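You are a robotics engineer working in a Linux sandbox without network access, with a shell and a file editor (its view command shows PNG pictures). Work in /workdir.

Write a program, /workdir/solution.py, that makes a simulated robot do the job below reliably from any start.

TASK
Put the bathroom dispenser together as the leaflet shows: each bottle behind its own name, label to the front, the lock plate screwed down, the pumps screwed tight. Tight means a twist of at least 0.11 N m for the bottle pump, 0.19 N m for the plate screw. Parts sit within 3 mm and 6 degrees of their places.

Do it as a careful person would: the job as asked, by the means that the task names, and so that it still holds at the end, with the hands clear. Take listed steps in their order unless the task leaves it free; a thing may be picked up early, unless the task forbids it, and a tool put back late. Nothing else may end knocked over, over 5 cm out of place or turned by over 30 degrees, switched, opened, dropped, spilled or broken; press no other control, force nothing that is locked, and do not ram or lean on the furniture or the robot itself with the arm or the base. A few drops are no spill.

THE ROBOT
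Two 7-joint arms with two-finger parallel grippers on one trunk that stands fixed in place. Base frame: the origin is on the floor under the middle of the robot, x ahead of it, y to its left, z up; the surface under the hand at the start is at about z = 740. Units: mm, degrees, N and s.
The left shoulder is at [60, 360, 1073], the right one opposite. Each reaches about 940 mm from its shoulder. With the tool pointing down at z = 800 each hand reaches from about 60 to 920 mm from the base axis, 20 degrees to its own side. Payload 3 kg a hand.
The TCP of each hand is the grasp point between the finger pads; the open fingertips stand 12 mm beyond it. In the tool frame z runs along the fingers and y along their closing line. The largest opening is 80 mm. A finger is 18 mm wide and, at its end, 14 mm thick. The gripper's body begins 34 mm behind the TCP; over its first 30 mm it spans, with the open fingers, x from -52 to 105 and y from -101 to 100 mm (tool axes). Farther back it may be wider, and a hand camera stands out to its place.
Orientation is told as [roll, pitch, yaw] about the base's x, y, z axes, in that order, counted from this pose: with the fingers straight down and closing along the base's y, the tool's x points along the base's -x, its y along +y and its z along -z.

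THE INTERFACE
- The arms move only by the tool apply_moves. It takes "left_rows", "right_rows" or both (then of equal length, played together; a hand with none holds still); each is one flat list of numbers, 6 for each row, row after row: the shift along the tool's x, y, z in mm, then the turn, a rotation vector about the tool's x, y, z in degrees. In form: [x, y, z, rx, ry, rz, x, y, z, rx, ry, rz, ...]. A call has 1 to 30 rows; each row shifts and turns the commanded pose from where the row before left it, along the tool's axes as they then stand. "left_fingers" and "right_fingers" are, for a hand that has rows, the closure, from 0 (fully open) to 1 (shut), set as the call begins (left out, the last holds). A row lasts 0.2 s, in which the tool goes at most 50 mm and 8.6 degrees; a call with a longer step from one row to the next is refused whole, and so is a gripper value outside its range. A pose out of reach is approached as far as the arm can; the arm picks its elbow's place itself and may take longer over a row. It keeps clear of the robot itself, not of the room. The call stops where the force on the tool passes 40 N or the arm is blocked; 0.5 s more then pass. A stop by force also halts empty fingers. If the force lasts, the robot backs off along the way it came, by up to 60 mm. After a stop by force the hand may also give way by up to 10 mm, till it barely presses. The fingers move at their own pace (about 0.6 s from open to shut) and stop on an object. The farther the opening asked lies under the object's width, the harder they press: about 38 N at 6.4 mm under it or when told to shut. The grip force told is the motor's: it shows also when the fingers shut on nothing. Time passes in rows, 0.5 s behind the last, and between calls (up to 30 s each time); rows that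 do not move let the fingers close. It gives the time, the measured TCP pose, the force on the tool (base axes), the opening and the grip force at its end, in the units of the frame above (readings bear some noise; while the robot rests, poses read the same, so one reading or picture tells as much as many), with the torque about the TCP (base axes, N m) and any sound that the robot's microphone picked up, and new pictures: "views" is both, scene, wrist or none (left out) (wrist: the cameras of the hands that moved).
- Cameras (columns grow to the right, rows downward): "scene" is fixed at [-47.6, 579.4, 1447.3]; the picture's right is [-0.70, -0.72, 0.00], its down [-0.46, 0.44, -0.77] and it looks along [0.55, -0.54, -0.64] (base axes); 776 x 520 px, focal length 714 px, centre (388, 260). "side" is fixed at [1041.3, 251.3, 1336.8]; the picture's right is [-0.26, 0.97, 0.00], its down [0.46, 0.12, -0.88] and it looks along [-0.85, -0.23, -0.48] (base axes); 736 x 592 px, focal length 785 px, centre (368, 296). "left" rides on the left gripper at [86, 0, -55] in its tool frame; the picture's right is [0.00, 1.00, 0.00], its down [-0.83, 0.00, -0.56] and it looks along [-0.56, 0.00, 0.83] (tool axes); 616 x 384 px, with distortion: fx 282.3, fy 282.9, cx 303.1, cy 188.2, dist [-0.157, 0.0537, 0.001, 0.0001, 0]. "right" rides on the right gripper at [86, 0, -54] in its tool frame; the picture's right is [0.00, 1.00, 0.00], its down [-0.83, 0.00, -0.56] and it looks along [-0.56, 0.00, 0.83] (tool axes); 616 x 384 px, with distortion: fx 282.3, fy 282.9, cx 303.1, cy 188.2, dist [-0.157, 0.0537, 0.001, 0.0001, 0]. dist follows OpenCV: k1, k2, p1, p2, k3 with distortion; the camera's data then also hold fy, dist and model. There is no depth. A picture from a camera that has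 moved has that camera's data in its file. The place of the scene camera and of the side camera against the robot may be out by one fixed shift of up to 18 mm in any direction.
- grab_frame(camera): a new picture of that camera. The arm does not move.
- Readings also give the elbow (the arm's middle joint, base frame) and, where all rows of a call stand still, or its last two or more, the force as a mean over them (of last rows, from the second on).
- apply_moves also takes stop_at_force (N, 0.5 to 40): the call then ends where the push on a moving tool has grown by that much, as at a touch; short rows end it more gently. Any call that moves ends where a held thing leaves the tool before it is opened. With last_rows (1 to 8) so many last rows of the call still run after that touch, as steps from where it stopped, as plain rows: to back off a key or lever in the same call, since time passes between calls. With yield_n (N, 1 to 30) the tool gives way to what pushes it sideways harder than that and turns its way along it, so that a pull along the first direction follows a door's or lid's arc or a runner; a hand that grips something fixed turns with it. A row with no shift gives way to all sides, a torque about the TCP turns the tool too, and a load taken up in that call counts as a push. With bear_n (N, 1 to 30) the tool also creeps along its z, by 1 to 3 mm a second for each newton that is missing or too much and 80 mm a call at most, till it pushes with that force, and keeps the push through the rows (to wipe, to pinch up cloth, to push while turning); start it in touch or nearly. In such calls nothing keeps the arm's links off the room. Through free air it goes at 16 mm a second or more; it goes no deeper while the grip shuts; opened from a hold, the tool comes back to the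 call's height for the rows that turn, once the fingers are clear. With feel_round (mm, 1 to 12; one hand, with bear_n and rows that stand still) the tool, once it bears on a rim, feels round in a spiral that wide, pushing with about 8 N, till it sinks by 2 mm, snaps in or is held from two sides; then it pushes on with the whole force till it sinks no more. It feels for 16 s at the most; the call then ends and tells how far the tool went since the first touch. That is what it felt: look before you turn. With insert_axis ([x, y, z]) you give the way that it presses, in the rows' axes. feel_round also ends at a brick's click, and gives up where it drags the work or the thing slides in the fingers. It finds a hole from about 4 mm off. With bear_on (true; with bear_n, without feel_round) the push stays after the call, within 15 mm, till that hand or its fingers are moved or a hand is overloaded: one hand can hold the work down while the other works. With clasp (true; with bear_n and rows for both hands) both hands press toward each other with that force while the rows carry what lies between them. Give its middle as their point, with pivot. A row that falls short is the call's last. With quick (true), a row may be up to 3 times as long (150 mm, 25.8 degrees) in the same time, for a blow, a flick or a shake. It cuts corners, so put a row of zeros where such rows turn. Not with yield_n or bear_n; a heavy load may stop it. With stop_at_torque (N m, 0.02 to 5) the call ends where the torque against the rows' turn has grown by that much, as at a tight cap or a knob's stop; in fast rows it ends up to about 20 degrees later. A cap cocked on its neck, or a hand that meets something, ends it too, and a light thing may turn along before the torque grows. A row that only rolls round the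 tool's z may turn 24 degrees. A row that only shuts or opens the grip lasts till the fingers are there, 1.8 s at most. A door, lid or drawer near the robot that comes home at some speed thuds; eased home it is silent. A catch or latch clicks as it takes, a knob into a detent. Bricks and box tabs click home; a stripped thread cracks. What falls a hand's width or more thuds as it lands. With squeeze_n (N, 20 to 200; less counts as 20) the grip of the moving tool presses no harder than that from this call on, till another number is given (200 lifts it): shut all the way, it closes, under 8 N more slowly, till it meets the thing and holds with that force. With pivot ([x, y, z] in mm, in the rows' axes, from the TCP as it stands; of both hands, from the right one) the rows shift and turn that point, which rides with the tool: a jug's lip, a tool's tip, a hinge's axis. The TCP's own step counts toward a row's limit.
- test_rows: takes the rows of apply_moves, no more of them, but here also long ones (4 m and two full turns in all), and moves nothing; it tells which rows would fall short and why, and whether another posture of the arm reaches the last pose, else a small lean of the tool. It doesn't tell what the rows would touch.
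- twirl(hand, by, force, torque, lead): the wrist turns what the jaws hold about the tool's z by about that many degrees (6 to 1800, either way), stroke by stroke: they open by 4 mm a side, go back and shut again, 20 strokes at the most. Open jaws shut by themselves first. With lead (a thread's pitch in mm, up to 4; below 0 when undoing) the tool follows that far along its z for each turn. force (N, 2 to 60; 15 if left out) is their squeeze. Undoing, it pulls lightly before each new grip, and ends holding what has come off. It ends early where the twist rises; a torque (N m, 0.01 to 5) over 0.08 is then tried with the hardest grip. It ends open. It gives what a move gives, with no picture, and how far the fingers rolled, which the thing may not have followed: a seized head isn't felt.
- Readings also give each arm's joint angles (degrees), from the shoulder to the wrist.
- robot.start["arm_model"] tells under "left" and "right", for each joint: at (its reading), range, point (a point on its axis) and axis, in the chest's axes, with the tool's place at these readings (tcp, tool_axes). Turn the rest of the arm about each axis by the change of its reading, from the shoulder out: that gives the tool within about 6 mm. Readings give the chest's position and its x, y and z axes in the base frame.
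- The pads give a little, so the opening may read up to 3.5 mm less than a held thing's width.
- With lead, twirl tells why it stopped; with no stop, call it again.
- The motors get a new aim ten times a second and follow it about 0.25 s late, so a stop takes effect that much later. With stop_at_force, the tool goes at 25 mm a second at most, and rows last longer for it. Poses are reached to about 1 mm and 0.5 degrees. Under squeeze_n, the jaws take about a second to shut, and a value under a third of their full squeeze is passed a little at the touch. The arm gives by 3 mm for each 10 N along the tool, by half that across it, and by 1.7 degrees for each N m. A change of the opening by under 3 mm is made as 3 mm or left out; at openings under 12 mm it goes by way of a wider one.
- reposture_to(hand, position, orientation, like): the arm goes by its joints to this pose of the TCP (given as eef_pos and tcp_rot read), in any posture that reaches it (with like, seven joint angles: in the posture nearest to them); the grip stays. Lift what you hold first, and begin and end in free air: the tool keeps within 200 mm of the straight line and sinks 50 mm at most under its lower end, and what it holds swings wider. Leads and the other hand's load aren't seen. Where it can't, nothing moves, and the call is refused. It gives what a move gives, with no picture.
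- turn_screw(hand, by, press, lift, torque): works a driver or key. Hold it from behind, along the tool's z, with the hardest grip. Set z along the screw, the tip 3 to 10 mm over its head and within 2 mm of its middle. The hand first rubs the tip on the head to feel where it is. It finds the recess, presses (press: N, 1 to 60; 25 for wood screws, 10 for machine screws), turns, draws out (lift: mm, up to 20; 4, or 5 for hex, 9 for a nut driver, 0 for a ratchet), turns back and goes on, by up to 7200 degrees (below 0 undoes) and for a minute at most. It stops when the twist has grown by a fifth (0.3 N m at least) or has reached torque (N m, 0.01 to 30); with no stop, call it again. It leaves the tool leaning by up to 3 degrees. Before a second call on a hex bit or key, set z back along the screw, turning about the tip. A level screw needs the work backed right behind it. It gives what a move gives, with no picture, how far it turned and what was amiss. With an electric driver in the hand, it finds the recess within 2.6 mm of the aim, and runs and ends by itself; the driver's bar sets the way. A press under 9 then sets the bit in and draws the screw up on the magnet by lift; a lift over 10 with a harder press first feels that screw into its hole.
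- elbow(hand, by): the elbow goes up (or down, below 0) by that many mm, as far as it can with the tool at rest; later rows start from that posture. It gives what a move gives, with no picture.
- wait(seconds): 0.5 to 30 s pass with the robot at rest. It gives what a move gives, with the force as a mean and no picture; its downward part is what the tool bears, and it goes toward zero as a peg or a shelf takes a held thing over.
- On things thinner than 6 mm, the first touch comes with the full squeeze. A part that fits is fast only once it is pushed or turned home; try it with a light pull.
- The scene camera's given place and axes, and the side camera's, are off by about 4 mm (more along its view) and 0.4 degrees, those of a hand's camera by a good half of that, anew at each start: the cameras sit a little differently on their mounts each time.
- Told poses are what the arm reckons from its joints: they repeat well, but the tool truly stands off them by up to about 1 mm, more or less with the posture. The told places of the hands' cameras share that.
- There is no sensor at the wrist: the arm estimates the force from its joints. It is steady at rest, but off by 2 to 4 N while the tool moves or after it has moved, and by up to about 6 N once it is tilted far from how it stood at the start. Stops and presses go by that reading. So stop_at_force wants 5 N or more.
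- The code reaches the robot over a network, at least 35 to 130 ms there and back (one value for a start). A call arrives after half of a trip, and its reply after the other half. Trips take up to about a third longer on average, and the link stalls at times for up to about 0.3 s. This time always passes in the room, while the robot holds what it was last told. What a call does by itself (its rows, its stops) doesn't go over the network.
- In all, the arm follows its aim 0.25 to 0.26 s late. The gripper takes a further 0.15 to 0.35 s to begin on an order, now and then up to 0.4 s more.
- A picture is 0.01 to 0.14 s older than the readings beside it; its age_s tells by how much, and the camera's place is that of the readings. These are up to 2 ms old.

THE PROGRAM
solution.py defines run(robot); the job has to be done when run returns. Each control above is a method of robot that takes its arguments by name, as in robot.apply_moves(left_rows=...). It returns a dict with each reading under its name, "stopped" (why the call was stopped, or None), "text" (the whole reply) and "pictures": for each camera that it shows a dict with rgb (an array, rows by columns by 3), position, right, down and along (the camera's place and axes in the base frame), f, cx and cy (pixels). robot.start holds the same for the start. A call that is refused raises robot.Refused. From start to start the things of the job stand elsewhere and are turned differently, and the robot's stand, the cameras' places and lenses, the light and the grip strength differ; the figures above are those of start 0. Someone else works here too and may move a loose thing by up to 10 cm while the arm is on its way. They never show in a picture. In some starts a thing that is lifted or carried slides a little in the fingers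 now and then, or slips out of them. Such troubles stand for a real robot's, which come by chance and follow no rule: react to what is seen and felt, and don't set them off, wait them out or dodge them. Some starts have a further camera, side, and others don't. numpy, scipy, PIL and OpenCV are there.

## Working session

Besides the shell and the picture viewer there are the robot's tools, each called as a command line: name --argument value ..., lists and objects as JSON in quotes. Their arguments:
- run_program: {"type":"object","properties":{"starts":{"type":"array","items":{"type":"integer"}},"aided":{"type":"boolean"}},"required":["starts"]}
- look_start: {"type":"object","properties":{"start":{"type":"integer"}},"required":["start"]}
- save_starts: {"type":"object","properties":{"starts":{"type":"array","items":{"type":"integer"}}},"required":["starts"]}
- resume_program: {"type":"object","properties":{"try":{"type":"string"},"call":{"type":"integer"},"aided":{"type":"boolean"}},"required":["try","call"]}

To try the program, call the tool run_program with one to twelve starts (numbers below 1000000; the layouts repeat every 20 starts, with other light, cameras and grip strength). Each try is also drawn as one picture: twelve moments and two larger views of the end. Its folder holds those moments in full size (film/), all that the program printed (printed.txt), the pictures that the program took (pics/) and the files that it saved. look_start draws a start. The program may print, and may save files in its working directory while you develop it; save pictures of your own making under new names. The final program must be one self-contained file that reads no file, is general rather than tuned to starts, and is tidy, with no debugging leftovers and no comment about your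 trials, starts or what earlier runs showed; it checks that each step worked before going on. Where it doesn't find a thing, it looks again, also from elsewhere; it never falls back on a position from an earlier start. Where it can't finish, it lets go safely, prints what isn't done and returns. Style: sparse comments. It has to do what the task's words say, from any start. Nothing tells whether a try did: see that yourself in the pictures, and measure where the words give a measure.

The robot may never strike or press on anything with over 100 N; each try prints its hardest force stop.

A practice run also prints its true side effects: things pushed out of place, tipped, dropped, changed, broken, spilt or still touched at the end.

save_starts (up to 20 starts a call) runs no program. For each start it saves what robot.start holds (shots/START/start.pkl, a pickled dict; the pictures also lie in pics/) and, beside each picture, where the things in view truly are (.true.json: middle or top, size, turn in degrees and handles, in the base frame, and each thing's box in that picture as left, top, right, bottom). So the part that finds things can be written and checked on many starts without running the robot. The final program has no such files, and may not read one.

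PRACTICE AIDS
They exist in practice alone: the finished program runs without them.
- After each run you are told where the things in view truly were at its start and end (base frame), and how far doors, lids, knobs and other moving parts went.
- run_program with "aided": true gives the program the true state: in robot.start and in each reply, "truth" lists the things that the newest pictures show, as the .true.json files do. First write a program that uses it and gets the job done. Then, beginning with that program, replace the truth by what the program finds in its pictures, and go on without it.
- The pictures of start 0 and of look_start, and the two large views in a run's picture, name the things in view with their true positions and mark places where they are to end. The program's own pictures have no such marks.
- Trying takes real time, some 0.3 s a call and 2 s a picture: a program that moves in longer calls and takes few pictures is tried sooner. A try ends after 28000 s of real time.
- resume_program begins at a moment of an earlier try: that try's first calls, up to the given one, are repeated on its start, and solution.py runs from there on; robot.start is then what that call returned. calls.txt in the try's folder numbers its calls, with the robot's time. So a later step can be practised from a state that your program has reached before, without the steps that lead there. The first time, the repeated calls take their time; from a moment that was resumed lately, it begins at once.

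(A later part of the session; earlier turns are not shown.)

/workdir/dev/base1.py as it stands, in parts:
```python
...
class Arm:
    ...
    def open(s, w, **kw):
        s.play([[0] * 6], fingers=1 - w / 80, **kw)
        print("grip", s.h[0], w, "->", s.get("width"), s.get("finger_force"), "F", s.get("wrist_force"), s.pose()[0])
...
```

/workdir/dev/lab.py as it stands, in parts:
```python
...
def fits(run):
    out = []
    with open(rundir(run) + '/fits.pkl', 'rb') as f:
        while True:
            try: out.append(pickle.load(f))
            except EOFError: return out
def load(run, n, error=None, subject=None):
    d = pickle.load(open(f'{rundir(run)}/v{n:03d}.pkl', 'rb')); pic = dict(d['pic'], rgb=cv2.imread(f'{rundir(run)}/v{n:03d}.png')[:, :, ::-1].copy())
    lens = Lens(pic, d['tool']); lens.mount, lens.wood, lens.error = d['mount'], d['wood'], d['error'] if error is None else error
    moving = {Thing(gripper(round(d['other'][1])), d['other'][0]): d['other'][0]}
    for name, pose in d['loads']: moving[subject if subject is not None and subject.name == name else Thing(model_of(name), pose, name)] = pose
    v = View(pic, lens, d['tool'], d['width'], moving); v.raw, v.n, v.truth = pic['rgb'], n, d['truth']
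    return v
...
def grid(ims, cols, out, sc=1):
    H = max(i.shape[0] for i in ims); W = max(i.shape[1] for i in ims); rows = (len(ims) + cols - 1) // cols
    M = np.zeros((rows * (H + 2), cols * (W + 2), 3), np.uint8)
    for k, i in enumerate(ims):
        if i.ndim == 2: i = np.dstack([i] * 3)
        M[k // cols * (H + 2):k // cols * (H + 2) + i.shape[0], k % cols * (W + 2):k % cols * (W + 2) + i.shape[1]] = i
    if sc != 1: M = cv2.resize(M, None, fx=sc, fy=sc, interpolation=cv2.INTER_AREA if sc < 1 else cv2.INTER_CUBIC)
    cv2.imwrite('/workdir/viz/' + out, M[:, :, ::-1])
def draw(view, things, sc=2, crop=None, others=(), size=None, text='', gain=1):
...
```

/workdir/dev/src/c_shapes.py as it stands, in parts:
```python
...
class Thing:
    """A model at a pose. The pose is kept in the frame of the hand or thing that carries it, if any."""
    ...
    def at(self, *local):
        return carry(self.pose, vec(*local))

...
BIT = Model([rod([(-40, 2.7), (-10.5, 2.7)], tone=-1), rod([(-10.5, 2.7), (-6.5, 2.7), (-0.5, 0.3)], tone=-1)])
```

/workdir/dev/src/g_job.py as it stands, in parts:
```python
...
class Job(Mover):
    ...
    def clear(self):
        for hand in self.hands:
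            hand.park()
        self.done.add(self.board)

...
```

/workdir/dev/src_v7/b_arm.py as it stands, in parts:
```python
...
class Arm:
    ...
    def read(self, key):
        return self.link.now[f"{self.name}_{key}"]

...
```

```bash
cd /workdir; L=runs/044_start44/log.txt; grep -n -E "PRINT|heard|=====" $L | cut -c1-110 | head -30; n=$(grep -n "does not stand in its pocket" $L | cut -d: -f1); sed -n $((n-32)),$((n+32))p $L | cut -c1-178
```

```text
1: ===== find the parts call None
67:  98 ===== seat the lotion bottle call 37
108: 152 ===== seat the shampoo bottle call 71
147: 205 PRINT Could not seat the shampoo bottle: the shampoo bottle does not stand in its pocket.
151: 221 ===== seat the shampoo bottle call 119
170: 242 PRINT Could not seat the shampoo bottle: the shampoo bottle is not where it was.
174: 256 ===== seat the shampoo bottle call 144
222: 313 ===== take the lock plate call 178
237: 333 ===== seat the shower gel bottle call 191
272: 381 ===== lay the lock plate call 222
302: 418 ===== put in the right screw call 249
354: 635 ===== put in the left screw call 292
364: 650 PRINT Could not put in the left screw: the left arm was stopped: out of reach.
368: 673 ===== put in the left screw call 312
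412: 717 ===== put in the left screw call 342
460: 910 ===== tighten the right screw call 377
505: 992 PRINT Could not tighten the right screw: the screwdriver's bit is not where it was.
512:1006 ===== tighten the right screw call 431
537:1035 ===== tighten the left screw call 452
561:1062 ===== put the screwdriver back call 472
584:1115 ===== put a pump on the lotion bottle call 501
628:1176 ===== tighten the pump on the lotion bottle call 534
654:1271 ===== put a pump on the shower gel bottle call 589
691:1331 ===== tighten the pump on the shower gel bottle call 625
726:1452 ===== put a pump on the shampoo bottle call 698
801:1618 PRINT Could not put a pump on the shampoo bottle: the shampoo bottle is not where it was.
802:1625 PRINT Could not take stock: reposture_to was refused: it found no way there; nothing moved.
803:1632 PRINT Could not take stock: reposture_to was refused: it found no way there; nothing moved.
804:1639 PRINT Could not take stock: reposture_to was refused: it found no way there; nothing moved.
805:1646 PRINT Could not take stock: reposture_to was refused: it found no way there; nothing moved.
 164   fit shower gel m0.91 v28 [454.6 307.7 750.1] yaw -22.0 tilt 0.0 d [0.1 0.3 0. ] 0.2  | err  -0.4  -0.3   0.1 tyaw -22 tilt 0
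 164 # find shampoo bottle call 77
 167  view 29 left [335.9 277.3 943. ] [-0.1, 17.9, -30.2] q [  2 -25  18 162   4  60 -16] elb [  -3  336 1393]
 167   fit shampoo bo m0.83 v29 [302.9 299.4 750.1] yaw 0.2 tilt 0.0 d [-0.2 -0.2  0. ] 0.3  | err  -0.1  -0.6   0.1 tyaw 0 tilt 0
 167 # read_label shampoo bottle call 79
 167 # fetch shampoo bottle  call 79
 167   plan shampoo bottle ('2.76', 'right', 'yaw 90') 0.3s
 169 # pick shampoo bottle  call 80
 177  view 30 right [302.8 299.6 930. ] [0.0, -0.1, 90.2] q [ 32  48  51  86 -40  64   1] elb [ 256 -163 1245]
 177   fit shampoo bo m0.84 v30 [302.7 300.7 750.1] yaw 0.2 tilt 0.0 d [-0.2  1.3  0. ] 0.0  | err  -0.3   0.7   0.1 tyaw 0 tilt 0
 178  view 31 right [303.2 300.7 908.2] [0.0, -0.1, 90.2] q [ 32  51  51  87 -42  63   2] elb [ 262 -160 1233]
 178   fit shampoo bo m0.79 v31 [302.9 301.  750.1] yaw 0.0 tilt 0.0 d [0.2 0.3 0. ] 0.2  | err  -0.1   1.0   0.1 tyaw 0 tilt 0
 179   settle -> None r [303.2 300.7 908.3] [0.0, -0.1, 90.2] F [0.6, 0.6, -0.2] Tz 0.11 w 65.9
 182   sink -> False r [303.3 300.8 854.3] [-0.1, -0.1, 90.2] F [1.6, 1.7, 0.6] Tz 0.12 w 65.9
 184   close_on -> None r [303.3 300.7 854. ] [0.0, -0.1, 89.8] F [1.8, 2.3, 0.1] Tz 0.11 w 50.0
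 185 # hover   call 90
 185   low way [303.1 300.9 909.3] [404.9  86.8 912.3] [462.8  71.3 912.3]
 190  view 32 right [462.6  71.2 912.9] [-0.1, -0.1, 89.8] q [ -8  34  58 116 -38  51 -18] elb [ 280 -319 1311]
 190   fit shampoo bo m0.60 v32 [463.   70.4 806.8] yaw -0.1 tilt 1.1 d [ 0.2 -1.1 -1.9] 1.2 HELD | err   0.2   1.7  12.8 tyaw 0 tilt 0
 190   fit holder     m0.97 v32 [463.    1.5 750.1] yaw -0.2 tilt 0.0 d [0.2 0.  0. ] 0.2  | err   0.0   1.5   2.1 tyaw 0 tilt 0
 191   settle -> None r [462.6  70.4 904.9] [-0.2, -1.2, 89.8] F [-0.3, 0.8, 0.1] Tz 0.06 w 49.0
 192  view 33 right [462.8  70.  904.9] [-0.2, -1.2, 89.8] q [ -8  34  58 117 -38  49 -18] elb [ 282 -320 1309]
 192   fit shampoo bo m0.62 v33 [463.5  70.9 797.9] yaw -0.1 tilt 0.2 d [ 0.1 -0.4 -1. ] 0.3 HELD | err   0.6   1.1  11.9 tyaw 0 tilt 1
 192   fit holder     m0.92 v33 [463.1   1.5 750.1] yaw -0.2 tilt 0.0 d [0. 0. 0.] 0.0  | err   0.1   1.5   2.1 tyaw 0 tilt 0
 195   settle -> None r [462.8  70.  904.7] [-0.2, -1.2, 89.8] F [0.7, 1.3, 0.5] Tz 0.03 w 49.0
 198    >> stopped in row 7 (right hand): the force on the tool changed by as much as was asked; the commanded pose now lies on the row's lin
 198   sink -> True r [462.8  71.3 880.7] [-0.3, -1.5, 89.8] F [1.1, 1.3, 0.8] Tz 0.03 w 49.0
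 198   lower -> 11.5 r [462.8  71.3 880.7] [-0.3, -1.5, 89.8] F [1.1, 1.3, 0.8] Tz 0.03 w 49.0
 198 # withdraw  call 99
 205  view 34 right [412.5  55.6 959.5] [0.0, -14.1, 29.8] q [ -9   8  59 136 -23  29  38] elb [ 155 -304 1381]
 205   fit shampoo bo m0.39 v34 [464.   71.4 773.7] yaw -1.9 tilt 0.1 d [ 0.4 -1.3  0. ] 1.8  | err   1.0   1.4  11.7 tyaw 0 tilt 0
 205   fit shampoo bo m0.43 v34 [465.1  69.8 773.7] yaw 4.6 tilt 0.1 d [ 1.5 -2.9  0. ] 4.7  | err   2.1  -0.3  11.7 tyaw 0 tilt 0
 205 PRINT Could not seat the shampoo bottle: the shampoo bottle does not stand in its pocket.
 218 # find holder call 116
 221  view 35 right [390.7  -1.5 943.5] [0.3, -14.0, 0.1] q [ 45  -2   3 145 -21  29  66] elb [ 108 -305 1391]
 221   fit holder     m0.86 v35 [462.7   1.4 750.1] yaw 0.0 tilt 0.0 d [-0.4 -0.2  0. ] 0.2  | err  -0.3   1.4   2.1 tyaw 0 tilt 0
 221 ===== seat the shampoo bottle call 119
 221 # seat_bottle shampoo bottle call 119
 221 # find holder call 119
 224  view 36 right [390.8  -1.9 943.8] [-0.1, -13.9, 0.2] q [ 45  -2   3 144 -21  30  66] elb [ 108 -305 1391]
 224   fit holder     m0.85 v36 [462.8   1.2 750.1] yaw -0.0 tilt 0.0 d [ 0.1 -0.1  0. ] 0.0  | err  -0.2   1.2   2.1 tyaw 0 tilt 0
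 224 # find shower gel bottle call 121
 232  view 37 left [473.  272.  943.6] [0.1, 18.1, -60.0] q [  0  -3  16 141 -14  56 -34] elb [ 121  337 1393]
 232   fit shower gel m0.94 v37 [455.2 307.4 750.1] yaw -21.9 tilt 0.0 d [ 0.5 -0.3  0. ] 0.1  | err   0.2  -0.6   0.1 tyaw -22 tilt 0
 232 # find shampoo bottle call 124
 236  view 38 left [460.8  31.6 967.1] [0.0, 18.1, -90.1] q [ 16  10  29 121 -20  64 -35] elb [ 172  288 1371]
 236   fit shampoo bo m0.46 v38 [462.3  71.3 773.7] yaw -5.1 tilt 0.1 d [-0.9 -1.1  0. ] 5.2  | err  -0.8   1.3  11.7 tyaw 0 tilt 0
 236 # read_label shampoo bottle call 126
 236 # fetch shampoo bottle  call 126
 236   plan shampoo bottle ('0.00', 'left', 'yaw -95') 0.3s
 236 # pick shampoo bottle  call 126
 240  view 39 left [461.9  71.  941.4] [0.1, -0.1, -94.9] q [  8   2  28 137  -2  41 -58] elb [ 139  310 1386]
 240   fit shampoo bo m0.47 v39 [461.8  70.3 773.7] yaw -2.6 tilt 0.1 d [-0.5 -1.   0. ] 2.5  | err  -1.3   0.2  11.7 tyaw 0 tilt 0
 242  view 40 left [461.2  70.3 931.9] [0.1, -0.1, -92.9] q [  8   4  27 138  -2  39 -55] elb [ 146  309 1384]
 242   fit shampoo bo m0.44 v40 [461.1  70.  773.7] yaw -7.9 tilt 0.1 d [-0.7 -0.3  0. ] 5.3  | err  -2.0  -0.0  11.7 tyaw 0 tilt 0
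 242 PRINT Could not seat the shampoo bottle: the shampoo bottle is not where it was.
 252 # find holder call 141
 256  view 41 left [493.3  16.8 980.8] [-0.2, 0.0, -150.0] q [   9    8   30  124   -5   50 -108] elb [ 168  301 1376]
 256   fit holder     m0.99 v41 [462.5  -0.5 750.1] yaw 0.3 tilt 0.0 d [-0.3 -1.7  0. ] 0.3  | err  -0.5  -0.5   2.1 tyaw 0 tilt 0
 256 ===== seat the shampoo bottle call 144
 256 # seat_bottle shampoo bottle call 144
 256 # find holder call 144
 258  view 42 left [492.8  15.7 980.6] [-0.2, 0.0, -150.0] q [   9    8   30  124   -5   50 -108] elb [ 168  301 1375]
 258   fit holder     m0.99 v42 [462.7  -0.3 750.1] yaw 0.3 tilt 0.0 d [0.2 0.2 0. ] 0.0  | err  -0.3  -0.3   2.1 tyaw 0 tilt 0
 258 # find shower gel bottle call 146
```

```bash
cd /workdir; L=runs/044_start44/log.txt; sed -n 354,368p $L | cut -c1-178; echo ...; sed -n 476,512p $L | cut -c1-178; echo ...; sed -n 726,802p $L | grep -v -E "settle|sink|# " | cut -c1-178
```

```text
 635 ===== put in the left screw call 292
 635 # start_screw  call 292
 635   plan screw ('0.75', 'right', 'yaw -149 z4 lean-0 open20') 0.0s
 635 # find screw call 292
 645  view 73 left [289.2 188.9 932. ] [0.3, 17.8, -29.9] q [-85  44 116 160 -37  69  37] elb [ 149  549 1324]
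 645   area screw      m0.97 v73 [256.3 202.4 755.3] yaw -144 tilt 78 | err  -0.3   0.0   0.7 tyaw 177 tilt 78
 645 # fetch screw  call 296
 645   plan screw ('2.84', 'left', 'yaw -144 z4 lean-0 open20') 0.2s
 645 # pick screw  call 296
 650    >> left hand out of reach, approached as far as the arm can: row 16 (row 16: the arm would meet the robot's body; short by 19.0 mm an
 650 PRINT Could not put in the left screw: the left arm was stopped: out of reach.
 666 # find holder call 309
 673  view 74 left [403.2  -3.5 933.1] [-0.1, -14.0, 0.2] q [-24   5  71 142 -31  30  72] elb [ 142  311 1385]
 673   fit holder     m0.97 v74 [462.6  -0.2 750.1] yaw -0.0 tilt 0.0 d [-0.6 -0.8  0. ] 0.2  | err  -0.4  -0.2   2.1 tyaw 0 tilt 0
 673 ===== put in the left screw call 312
...
 926   close_on -> None l [277.6 -50.3 765.4] [-0.1, 22.7, -90.4] F [-2.8, 0.3, 1.5] Tz -0.15 w 26.3
 927 # hand_over screwdriver  call 388
 940  view 91 right [ 479.9 -195.  1104.3] [55.1, -0.2, -0.1] q [ 13 -19  -9 143  59  67 -26] elb [  36 -379 1398]
 940   fit screwdrive m0.84 v91 [ 479.5 -109.6 1046.9] yaw 89.9 tilt 125.4 d [-0.3 -0.3  1.8] 0.5 HELD | err  -0.4  -3.5  -2.2 tyaw -180 tilt 32
 944   sink -> False r [ 478.  -136.6 1066.8] [54.5, 0.1, 0.0] F [-2.0, 1.9, -0.7] Tz -0.2 w 56.2
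 945  view 92 right [ 478.  -136.8 1067. ] [54.5, 0.1, 0.0] q [ 17 -15  -4 144  66  58 -28] elb [  61 -366 1400]
 945   fit screwdrive m0.82 v92 [ 480.7 -108.1 1046.1] yaw 90.1 tilt 125.5 d [ 1.2  1.6 -0.8] 0.2 HELD | err   0.5  -2.1  -3.1 tyaw -180 tilt 32
 948   sink -> False r [ 479.7  -86.6 1031.5] [54.5, 0.1, 0.0] F [-3.0, 0.3, -1.4] Tz -0.21 w 56.2
 949   close_on -> None r [ 479.7  -86.8 1031.5] [54.5, 0.1, 0.0] F [-3.1, 0.3, -1.2] Tz -0.23 w 28.8
 964  view 93 right [ 461.7 -111.3 1073.8] [0.1, 0.3, 168.8] q [  28  -13    4  133    1   60 -138] elb [  65 -351 1399]
 964   fit screwdrive m0.80 v93 [ 459.2 -110.6 1095.9] yaw 78.8 tilt 178.0 d [-1.4  0.5 -3.8] 1.7 HELD | err   0.7   4.8   1.0 tyaw 7 tilt 87
 965  view 94 right [ 461.7 -111.3 1073.8] [0.1, 0.3, 168.8] q [  28  -13    4  133    1   60 -138] elb [  65 -351 1399]
 965   fit lock plate m0.95 v94 [461.2   4.  872.1] yaw 1.7 tilt 0.0 d [-0.1  3.8  0. ] 1.8  | err  -0.8   1.0  -0.4 tyaw 1 tilt 0
 965   fit bit        m0.53 v94 [ 467.5 -112.6  892.1] yaw 78.8 tilt 178.0 d [ 1.3 -0.8  0. ] 0.0  
 965   fit screw      m0.49 v94 [ 465.4 -117.5  881.1] yaw 1.7 tilt 0.0 d [0.7 0.4 0. ] 0.0  | err   1.4   1.5   0.1 tyaw -112 tilt 0
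 967   settle -> None r [ 467.4 -106.5 1064.7] [0.1, -1.5, 169.2] F [-0.1, 2.1, -1.8] Tz 0.0 w 28.8
 969 @ plate [ 1.9 11.1 -4. ] tip [  4.4  -0.1 183.6] Tz -0.06 F [-0.4, 1.0, 3.8] | err   1.4   1.5   0.1 tyaw -112 tilt 0
 971  view 95 right [ 467.6 -106.6 1066.7] [0.0, -1.5, 169.2] q [  28  -11    4  131    2   61 -139] elb [  78 -345 1399]
 971   fit lock plate m0.91 v95 [461.2   4.  872.1] yaw 1.7 tilt 0.0 d [0.1 0.  0. ] 0.0  | err  -0.8   1.0  -0.4 tyaw 1 tilt 0
 971   fit bit        m0.62 v95 [ 463.4 -105.5  883.1] yaw 79.2 tilt 179.9 d [-3.8  0.9  0.1] 0.0  
 971   fit screw      m0.49 v95 [ 466.2 -118.   881.1] yaw 1.7 tilt 0.0 d [ 0.6 -0.5  0. ] 0.0  | err   2.2   1.0   0.1 tyaw -112 tilt 0
 974   settle -> None r [ 465.7 -117.9 1067.7] [0.2, -0.2, 169.2] F [1.6, 3.7, 0.1] Tz 0.03 w 28.8
 974 @ over [-0.7 -0.1  3. ] tip [  0.5  -0.3 183.6] Tz 0.03 F [1.6, 3.7, 0.1] | err   2.2   1.0   0.1 tyaw -112 tilt 0
 976 @ down [-0.2  0.  -0.1] tip [  0.5  -0.3 183.6] Tz 0.02 F [-0.5, 2.7, 8.6] | err   2.2   1.0   0.1 tyaw -112 tilt 0
 983 @ turn False left 186 [ 0.7  0.9 -0. ] tip [  0.5  -0.3 183.6] Tz 0.13 F [1.4, 2.5, 8.7] | err   2.2   1.0   0.1 tyaw -112 tilt 0
 986 @ lift [-0.1 -0.5  6.1] tip [  0.5  -0.3 183.6] Tz 0.03 F [1.0, 1.0, -0.1] | err   2.2   1.0   0.1 tyaw -112 tilt 0
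 992  view 96 right [ 468.2 -107.1 1064.4] [0.4, -0.3, 168.7] q [  28  -11    4  132    1   60 -138] elb [  77 -345 1399]
 992   fit lock plate m0.92 v96 [461.2   4.  872.1] yaw 1.7 tilt 0.0 d [ 0. -0.  0.] 0.0  | err  -0.8   1.0  -0.4 tyaw 1 tilt 0
 992   fit bit        m0.43 v96 [ 466.8 -107.6  880.8] yaw 78.7 tilt 179.7 d [-0.8  0.3  0. ] 0.0  
 992 PRINT Could not tighten the right screw: the screwdriver's bit is not where it was.
1000 # find_load call 427
1000  view 97 right [ 467.5 -107.7 1132.1] [0.4, -0.3, 169.2] q [  28  -14    4  125    1   70 -138] elb [  62 -353 1400]
1000   fit screwdrive m0.79 v97 [ 465.5 -107.  1154.3] yaw 79.2 tilt 179.0 d [-2.1  0.6  1.8] 1.2 HELD | err   1.2   4.4   1.3 tyaw -4 tilt 86
1000 # find holder call 428
1006  view 98 left [402.7  -4.3 931.8] [0.0, -13.8, 0.0] q [-42 -56  92 138  64  51   8] elb [ -81  124 1249]
1006   fit holder     m0.99 v98 [461.2   2.5 750.1] yaw 1.5 tilt 0.0 d [-1.4  2.8  0. ] 1.5  | err   0.2  -0.5   2.1 tyaw 1 tilt 0
1006 ===== tighten the right screw call 431
...
1452 ===== put a pump on the shampoo bottle call 698
1452   plan pump None 0.0s
1464  view 143 right [ 341.4 -250.8  964.9] [0.0, 17.7, 30.0] q [ 27 -24  -5 158  -4  64  -4] elb [  14 -391 1395]
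1464   fit pump       m0.90 v143 [ 305.8 -266.8  766.6] yaw -169.0 tilt 90.0 d [-0.3 -0.   0. ] 0.0  | err   0.7   1.0  -0.1 tyaw 11 tilt 90
1464   plan pump None 0.0s
1500  view 144 right [ 378.1 -221.8  962.5] [0.0, 0.2, -154.2] q [  59  -32  -40  162  -27   47 -162] elb [  47 -485 1374]
1500   fit pump       m0.88 v144 [ 306.  -266.8  766.6] yaw -169.1 tilt 90.0 d [ 0.1 -0.1  0. ] 0.1  | err   0.9   0.9  -0.1 tyaw 11 tilt 90
1503  view 145 right [ 378.5 -222.1  807. ] [0.0, -0.1, -154.2] q [  72    9  -41  163   30   12 -204] elb [ 145 -272 1376]
1503   fit pump       m0.77 v145 [ 305.2 -267.5  766.6] yaw -169.0 tilt 90.0 d [-0.8 -0.7  0. ] 0.1  | err   0.1   0.2  -0.1 tyaw 11 tilt 90
1510   close_on -> None r [ 377.5 -221.9  770.2] [-0.1, -0.1, -154.2] F [1.7, 1.2, -0.3] Tz 0.0 w 3.6
1523   lower -> -7.4 r [304.6 190.4 762.8] [0.0, -0.3, 45.0] F [-0.8, 1.3, 3.7] Tz 0.01 w 3.6
1536  view 146 left [361.8 225.  964.7] [0.3, 18.0, -0.1] q [-116   26  136  154  -11   63   32] elb [  74  460 1384]
1543  view 147 left [423.5 227.4 964. ] [0.0, -14.0, -179.8] q [ -81   54  103  143  -45   76 -124] elb [ 177  589 1275]
1546  view 148 left [386.9 323.1 989.4] [-0.1, -14.0, -119.7] q [-117   59  116  157  -40   69  -84] elb [  12  618 1268]
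1546   fit pump       m0.75 v146,147,148 [364.7 252.4 766.6] yaw 44.0 tilt 90.0 d [1.  1.6 0. ] 1.0  | err   8.4  -9.2  -0.1 tyaw -136 tilt 90
1546   fit pump       m0.88 v146,147,148 [364.6 252.3 766.6] yaw 44.0 tilt 90.0 d [0.8 1.4 0. ] 1.0  | err   0.0  -0.9  -0.1 tyaw -136 tilt 90
1550  view 149 left [445.7 247.4 963.7] [0.1, -14.1, -179.8] q [ -81   54  101  140  -46   77 -127] elb [ 178  590 1272]
1550   fit pump       m0.90 v149 [364.4 252.4 766.6] yaw 43.8 tilt 90.0 d [-0.1  0.1  0. ] 0.2  | err  -0.2  -0.7  -0.1 tyaw -136 tilt 90
1550   plan pump ('0.88', 'left', 'yaw 44 z-3 lean35 open50') 0.1s
1558  view 150 left [361.6 250.6 965.7] [0.1, 34.9, 43.6] q [-125   26  130  154   10   64   50] elb [  60  469 1381]
1558   fit pump       m0.89 v150 [364.4 252.6 766.6] yaw 43.8 tilt 90.0 d [-0.1  0.2  0. ] 0.1  | err  -0.2  -0.5  -0.1 tyaw -136 tilt 90
1560  view 151 left [362.2 249.9 806.9] [0.1, 35.0, 43.9] q [-115  -18  128  152   53   56    9] elb [ 181  257 1359]
1560   fit pump       m0.80 v151 [365.2 252.5 766.6] yaw 43.8 tilt 90.0 d [ 0.8 -0.1  0. ] 0.0  | err   0.6  -0.5  -0.1 tyaw -136 tilt 90
1566   close_on -> None l [362.7 250.  769.3] [0.2, 35.0, 43.9] F [1.1, -2.1, -0.7] Tz 0.09 w 32.4
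1573  view 152 left [ 457.8   75.5 1055.4] [0.3, -55.0, -63.6] q [-83  37 108 160 -19 -10 -29] elb [ 158  519 1341]
1573   fit pump       m0.74 v152 [ 459.2   72.4 1058.7] yaw -178.3 tilt 0.2 d [ 0.3 -0.7 -0.2] 0.2 HELD | err  -0.1  -1.5   0.3 tyaw -179 tilt 0
1578  view 153 left [ 457.6   76.1 1025.7] [0.3, -55.0, -63.6] q [-76  36  99 161 -19 -16 -31] elb [ 180  509 1338]
1578   fit pump       m0.82 v153 [ 459.2   72.6 1029.4] yaw -178.3 tilt 0.7 d [ 0.2 -0.4  0.4] 0.5 HELD | err   0.0  -2.6  -0.0 tyaw -179 tilt 0
1586    >> stopped in row 5 (left hand): the force on the tool changed by as much as was asked; the commanded pose now lies on the row's line
1586   lower -> -0.1 l [457.7  75.7 901.9] [-0.1, -54.2, -63.7] F [0.2, -1.4, -3.4] Tz 0.15 w 32.4
1593  view 154 left [ 458.5   72.8 1022.8] [0.0, -0.2, -89.8] q [-75  16 113 133 -18  55 -40] elb [ 148  397 1385]
1593   fit pump       m0.87 v154 [458.7  73.2 905.5] yaw -178.7 tilt 0.2 d [-0.6  1.  -0. ] 0.0  | err  -0.9   0.4   0.0 tyaw -179 tilt 0
1595  view 155 left [ 457.5   54.5 1038.5] [0.2, 5.1, -90.1] q [-72  11 113 128 -16  61 -40] elb [ 142  365 1389]
1599  view 156 left [ 443.3   83.9 1038.7] [0.0, 4.9, 149.8] q [ -67   42  110  136  -46   64 -140] elb [ 205  506 1326]
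1599   fit pump       m0.91 v155,156 [459.1  72.9 905.5] yaw -178.7 tilt 0.2 d [ 0.4 -0.3 -0. ] 0.0  | err  -0.5   0.1   0.0 tyaw -179 tilt 0
1599   plan pump ('0.00', 'left', 'yaw -179') 0.2s
1602  view 157 left [459.1  72.3 969. ] [0.0, 0.2, -179.0] q [ -55   32   93  134  -40   55 -115] elb [ 220  444 1345]
1602   fit pump       m0.76 v157 [459.3  72.6 905.5] yaw -179.0 tilt 0.0 d [ 0.1 -0.3 -0. ] 0.0  | err  -0.2  -0.3   0.0 tyaw -179 tilt 0
1604  view 158 left [459.2  72.8 959. ] [0.0, 0.2, -179.0] q [ -53   31   91  135  -40   54 -114] elb [ 224  441 1344]
1604   fit pump       m0.84 v158 [459.4  73.  905.5] yaw -179.0 tilt 0.0 d [ 0.1  0.4 -0. ] 0.0  | err  -0.1   0.1   0.0 tyaw -179 tilt 0
1610   close_on -> None l [459.3  73.2 906.1] [0.1, -0.2, -179.1] F [-1.8, 0.2, 0.2] Tz 0.1 w 32.4
1618  view 159 left [ 459.5   73.7 1059.2] [-0.2, -0.1, 1.7] q [-93  14 131 130 -12  59  46] elb [ 121  385 1393]
1618   fit pump       m0.49 v159 [ 459.8   73.7 1058.4] yaw 1.7 tilt 0.3 d [ 0.5 -0.  -0.2] 0.1 HELD | err   0.4  -0.6   0.9 tyaw 2 tilt 1
1618   fit pump       m0.54 v159 [ 461.9   73.7 1056.4] yaw 1.7 tilt 1.2 d [ 2.5  0.  -2.3] 1.3 HELD | err   1.5  -0.6  -1.0 tyaw 2 tilt 1
1618   fit shampoo bo m0.16 v159 [458.5  75.2 762.1] yaw 3.0 tilt 0.0 d [-0.8  2.7  0. ] 1.5  | err  -0.5   0.2   0.1 tyaw 1 tilt 0
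1618 PRINT Could not put a pump on the shampoo bottle: the shampoo bottle is not where it was.
1625 PRINT Could not take stock: reposture_to was refused: it found no way there; nothing moved.
```

```bash
cd /workdir; cat > dev/t34.py <<'E'
# crops round the bit: run view ...
exec(open('/workdir/dev/lab.py').read())
_mo=model_of
def model_of(n): return BIT if n=='bit' else _mo(n)
ims=[]
for a in sys.argv[1:]:
    run,n=a.split(':'); n=int(n); F=fits(run); f=[f for f in F if f['name']=='bit' and n in f['views']][-1]
    v=load(run,n,f['error']); v.moving.clear(); t=Thing(BIT,f['after'],'bit')
    for things in ([],[t]): ims.append(draw(v,things,sc=5,crop=t.at(0,0,-18),size=(200,330),text='%d %.2f'%(n,f['match']),gain=1.2))
grid(ims,6,'m1.png')
E
grep -h "fit bit" runs/044_start60/log.txt | cut -c1-110; python3 dev/t34.py 044_start44:94 044_start44:95 044_start44:96 $(grep -h "fit bit" runs/044_start60/log.txt | head -3 | sed -E 's/.* v([0-9]+) .*/044_start60:\1/')
```

```text
 944   fit bit        m0.33 v91 [518.  -61.3 897.1] yaw 80.7 tilt 178.9 d [-0.4  0.2  0. ] 0.0  
 965   fit bit        m0.47 v95 [519.4 -58.9 897.2] yaw 80.5 tilt 179.8 d [-1.5 -0.6  0. ] 0.0  
 972   fit bit        m0.55 v96 [517.5 -58.4 885.3] yaw 81.0 tilt 179.7 d [-0.3 -0.1  0. ] 0.0  
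 988   fit bit        m0.75 v98 [514.5 163.6 900.4] yaw 98.0 tilt 179.3 d [-0.9 -0.5 -0. ] 0.0  
 995   fit bit        m0.87 v99 [516.3 163.4 884.3] yaw 98.0 tilt 179.7 d [-0.1  0.3  0. ] 0.0  
```

View /workdir/viz/m1.png

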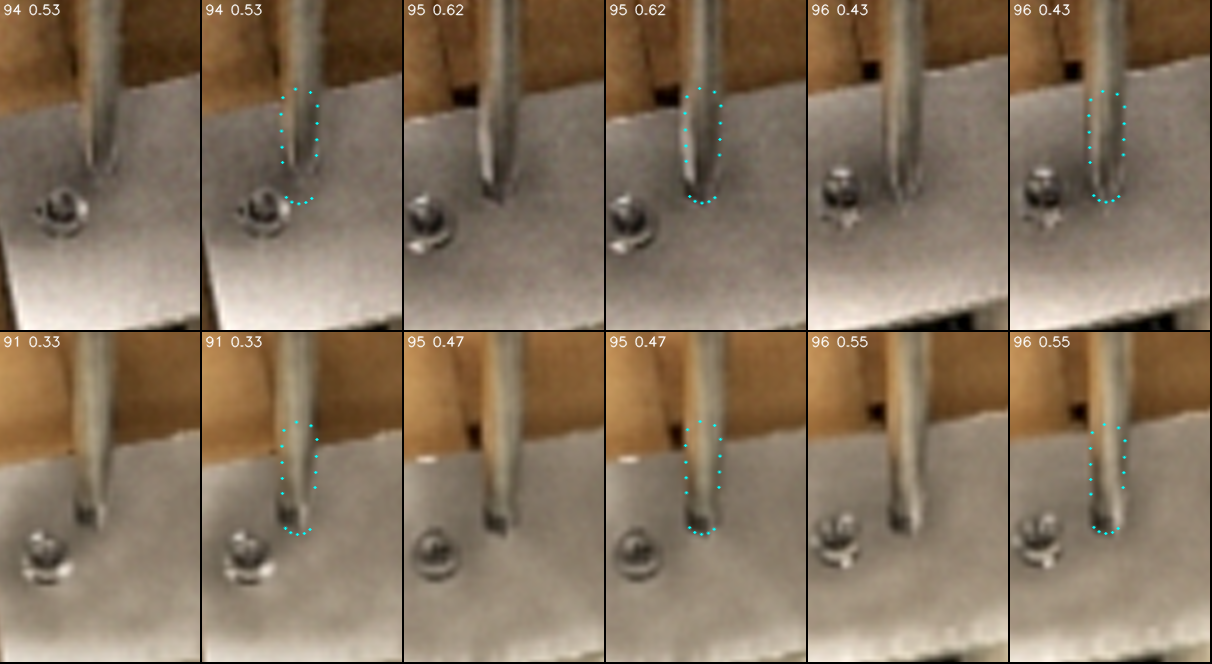

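```bash
cd /workdir; L=runs/044_start60/log.txt; n=$(grep -n "===== put a pump on the shampoo" $L | head -1 | cut -d: -f1); sed -n $n,$((n+62))p $L | grep -v -E "settle|# (find|spot|withdraw|fetch)" | cut -c1-178
```

```text
1444 ===== put a pump on the shampoo bottle call 658
1444 # set_pump shampoo bottle call 658
1444   plan pump None 0.0s
1453  view 146 right [ 440.9 -191.7  965.3] [0.0, 17.9, 30.1] q [ 14  -4  10 138  -1  64  -5] elb [ 113 -331 1394]
1453   fit pump       m0.93 v146 [ 424.  -210.   766.8] yaw -21.1 tilt 90.0 d [0.4 3.5 0. ] 6.1  | err   0.2   0.7   0.0 tyaw 159 tilt 90
1453 # stand_up pump  call 662
1453   plan pump None 0.0s
1453 # shift pump  call 662
1486 # pick pump  call 663
1494  view 147 left [ 315.9 -191.1  964.4] [0.0, 19.9, 173.5] q [ -67  -20  133  121   -6   36 -112] elb [  53  190 1352]
1494   fit pump       m0.88 v147 [ 423.2 -210.4  766.8] yaw -21.0 tilt 90.0 d [-0.8 -0.4  0. ] 0.1  | err  -0.6   0.3   0.0 tyaw 159 tilt 90
1496  view 148 left [ 314.8 -191.4  807.7] [0.0, 19.9, 173.5] q [ -78  -38  146  120    4   19 -115] elb [  53  107 1279]
1496   fit pump       m0.88 v148 [ 423.3 -210.2  766.8] yaw -20.9 tilt 90.0 d [0.1 0.2 0. ] 0.1  | err  -0.5   0.4   0.0 tyaw 159 tilt 90
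1500   sink -> False l [ 314.9 -192.1  769.9] [0.0, 19.9, 174.0] F [0.4, -0.6, 1.1] Tz 0.0 w 59.8
1502   close_on -> None l [ 314.9 -192.2  770.2] [0.0, 19.9, 174.0] F [0.3, -0.7, 1.2] Tz -0.02 w 3.7
1503 # set_down left  call 673
1503   low way [ 315.3 -192.1  884.9] [405.8 327.3 884.8] [421.4 385.3 884.8]
1516   sink -> False l [422.2 385.4 773.6] [0.0, 19.9, 90.0] F [0.6, -0.3, 1.7] Tz 0.13 w 3.5
1518    >> stopped in row 9 (left hand): the force on the tool changed by as much as was asked; the commanded pose now lies on the row's line
1518   sink -> True l [421.7 384.8 764.9] [0.0, 20.0, 90.0] F [1.2, -0.3, 3.2] Tz -0.08 w 3.5
1518   lower -> -5.0 l [421.7 384.8 764.9] [0.0, 20.0, 90.0] F [1.2, -0.3, 3.2] Tz -0.08 w 3.5
1526  view 149 left [457.4 320.8 966.6] [-0.1, 17.9, -0.1] q [-50 -12  54 140  11  65  -4] elb [ 101  305 1392]
1532  view 150 left [519.  320.2 964.7] [0.0, -13.9, 179.9] q [ -36    1   41  132    0   61 -176] elb [ 148  357 1388]
1535  view 151 left [483.2 417.9 989.9] [0.0, -13.8, -120.1] q [ -49  -12   37  140   20   60 -145] elb [  98  328 1396]
1535   fit pump       m0.83 v149,150,151 [421.1 273.8 766.8] yaw -90.4 tilt 90.0 d [0.1 1.  0. ] 0.4  | err -12.5   0.3   0.0 tyaw 90 tilt 90
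1535   fit pump       m0.92 v149,150,151 [421.3 274.1 766.8] yaw -90.3 tilt 90.0 d [0.2 1.3 0. ] 0.3  | err  -0.6   0.5   0.0 tyaw 90 tilt 90
1538  view 152 left [499.9 328.6 965.3] [0.3, -13.9, -150.1] q [ -41   -4   42  137   12   58 -157] elb [ 124  342 1393]
1538   fit pump       m0.93 v152 [421.1 273.9 766.8] yaw -90.0 tilt 90.0 d [-0.2 -0.2  0. ] 0.3  | err  -1.0   0.4   0.0 tyaw 90 tilt 90
1538   plan pump ('0.88', 'left', 'yaw -90 z-3 lean35 open50') 0.1s
1538 # pick pump  call 688
1542  view 153 left [421.  277.5 965.8] [0.1, 35.1, -90.1] q [-45 -39  73 152   5  55 -75] elb [ -11  175 1333]
1542   fit pump       m0.95 v153 [421.2 273.7 766.8] yaw -90.5 tilt 90.0 d [ 0.1 -0.2  0. ] 0.5  | err  -0.6   0.1   0.0 tyaw 90 tilt 90
1544  view 154 left [420.8 276.1 808.1] [-0.2, 34.6, -90.6] q [-80 -38 115 152  11  32 -67] elb [  96  128 1300]
1544   fit pump       m0.88 v154 [421.1 273.7 766.8] yaw -90.5 tilt 90.0 d [-0.  0.  0.] 0.0  | err  -0.7   0.1   0.0 tyaw 90 tilt 90
1549    >> stopped in row 4 (left hand): the force on the tool changed by as much as was asked; the commanded pose now lies on the row's line
1549   sink -> True l [421.5 277.  801. ] [0.8, 34.0, -89.6] F [-0.6, 3.4, 4.9] Tz 0.15 w 49.6
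1549 PRINT Could not put a pump on the shampoo bottle: the fingers met something on their way to the pump.
1569  view 155 left [425.9  47.5 965.7] [0.0, -13.8, -0.1] q [ 28  -6  14 146 -15  30  54] elb [  91  321 1396]
1569   fit holder     m0.95 v155 [513.5  53.1 750.3] yaw 0.3 tilt 0.0 d [-0.5  1.7  0. ] 0.2  | err  -0.5   0.1   2.3 tyaw 0 tilt 0
1569 ===== put a pump on the shampoo bottle call 712
1569 # set_pump shampoo bottle call 712
1569   plan pump ('0.28', 'left', 'yaw 90 z-5 lean-0 open50') 0.1s
1572  view 156 left [449.3 299.2 964.2] [-0.2, 17.9, 29.8] q [ 15  -9 -10 144  10  60  29] elb [  92  367 1398]
1572   fit pump       m0.92 v156 [421.4 273.9 766.8] yaw -90.4 tilt 90.0 d [0.2 0.2 0. ] 0.0  | err  -0.4   0.3   0.0 tyaw 90 tilt 90
1572 # stand_up pump  call 714
1572   plan pump ('3.30', 'left', 'yaw -90 z-3 lean35 open50') 0.1s
1572 # pick pump  call 714
1578  view 157 left [422.  277.6 965.3] [0.0, 35.0, -90.6] q [ 28 -12  -2 149 -36  64 -42] elb [  75  356 1399]
1578   fit pump       m0.95 v157 [421.2 273.8 766.8] yaw -90.4 tilt 90.0 d [-0.2 -0.1  0. ] 0.0  | err  -0.6   0.2   0.0 tyaw 90 tilt 90
1580  view 158 left [420.8 276.6 806.9] [0.0, 34.9, -90.4] q [ 26  13  -4 148 -48  44 -25] elb [ 199  297 1361]
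1580   fit pump       m0.87 v158 [421.2 273.5 766.8] yaw -90.5 tilt 90.0 d [-0.  -0.3  0. ] 0.1  | err  -0.6  -0.1   0.0 tyaw 90 tilt 90
1582    >> stopped in row 3 (left hand): the force on the tool changed by as much as was asked; the commanded pose now lies on the row's line
```

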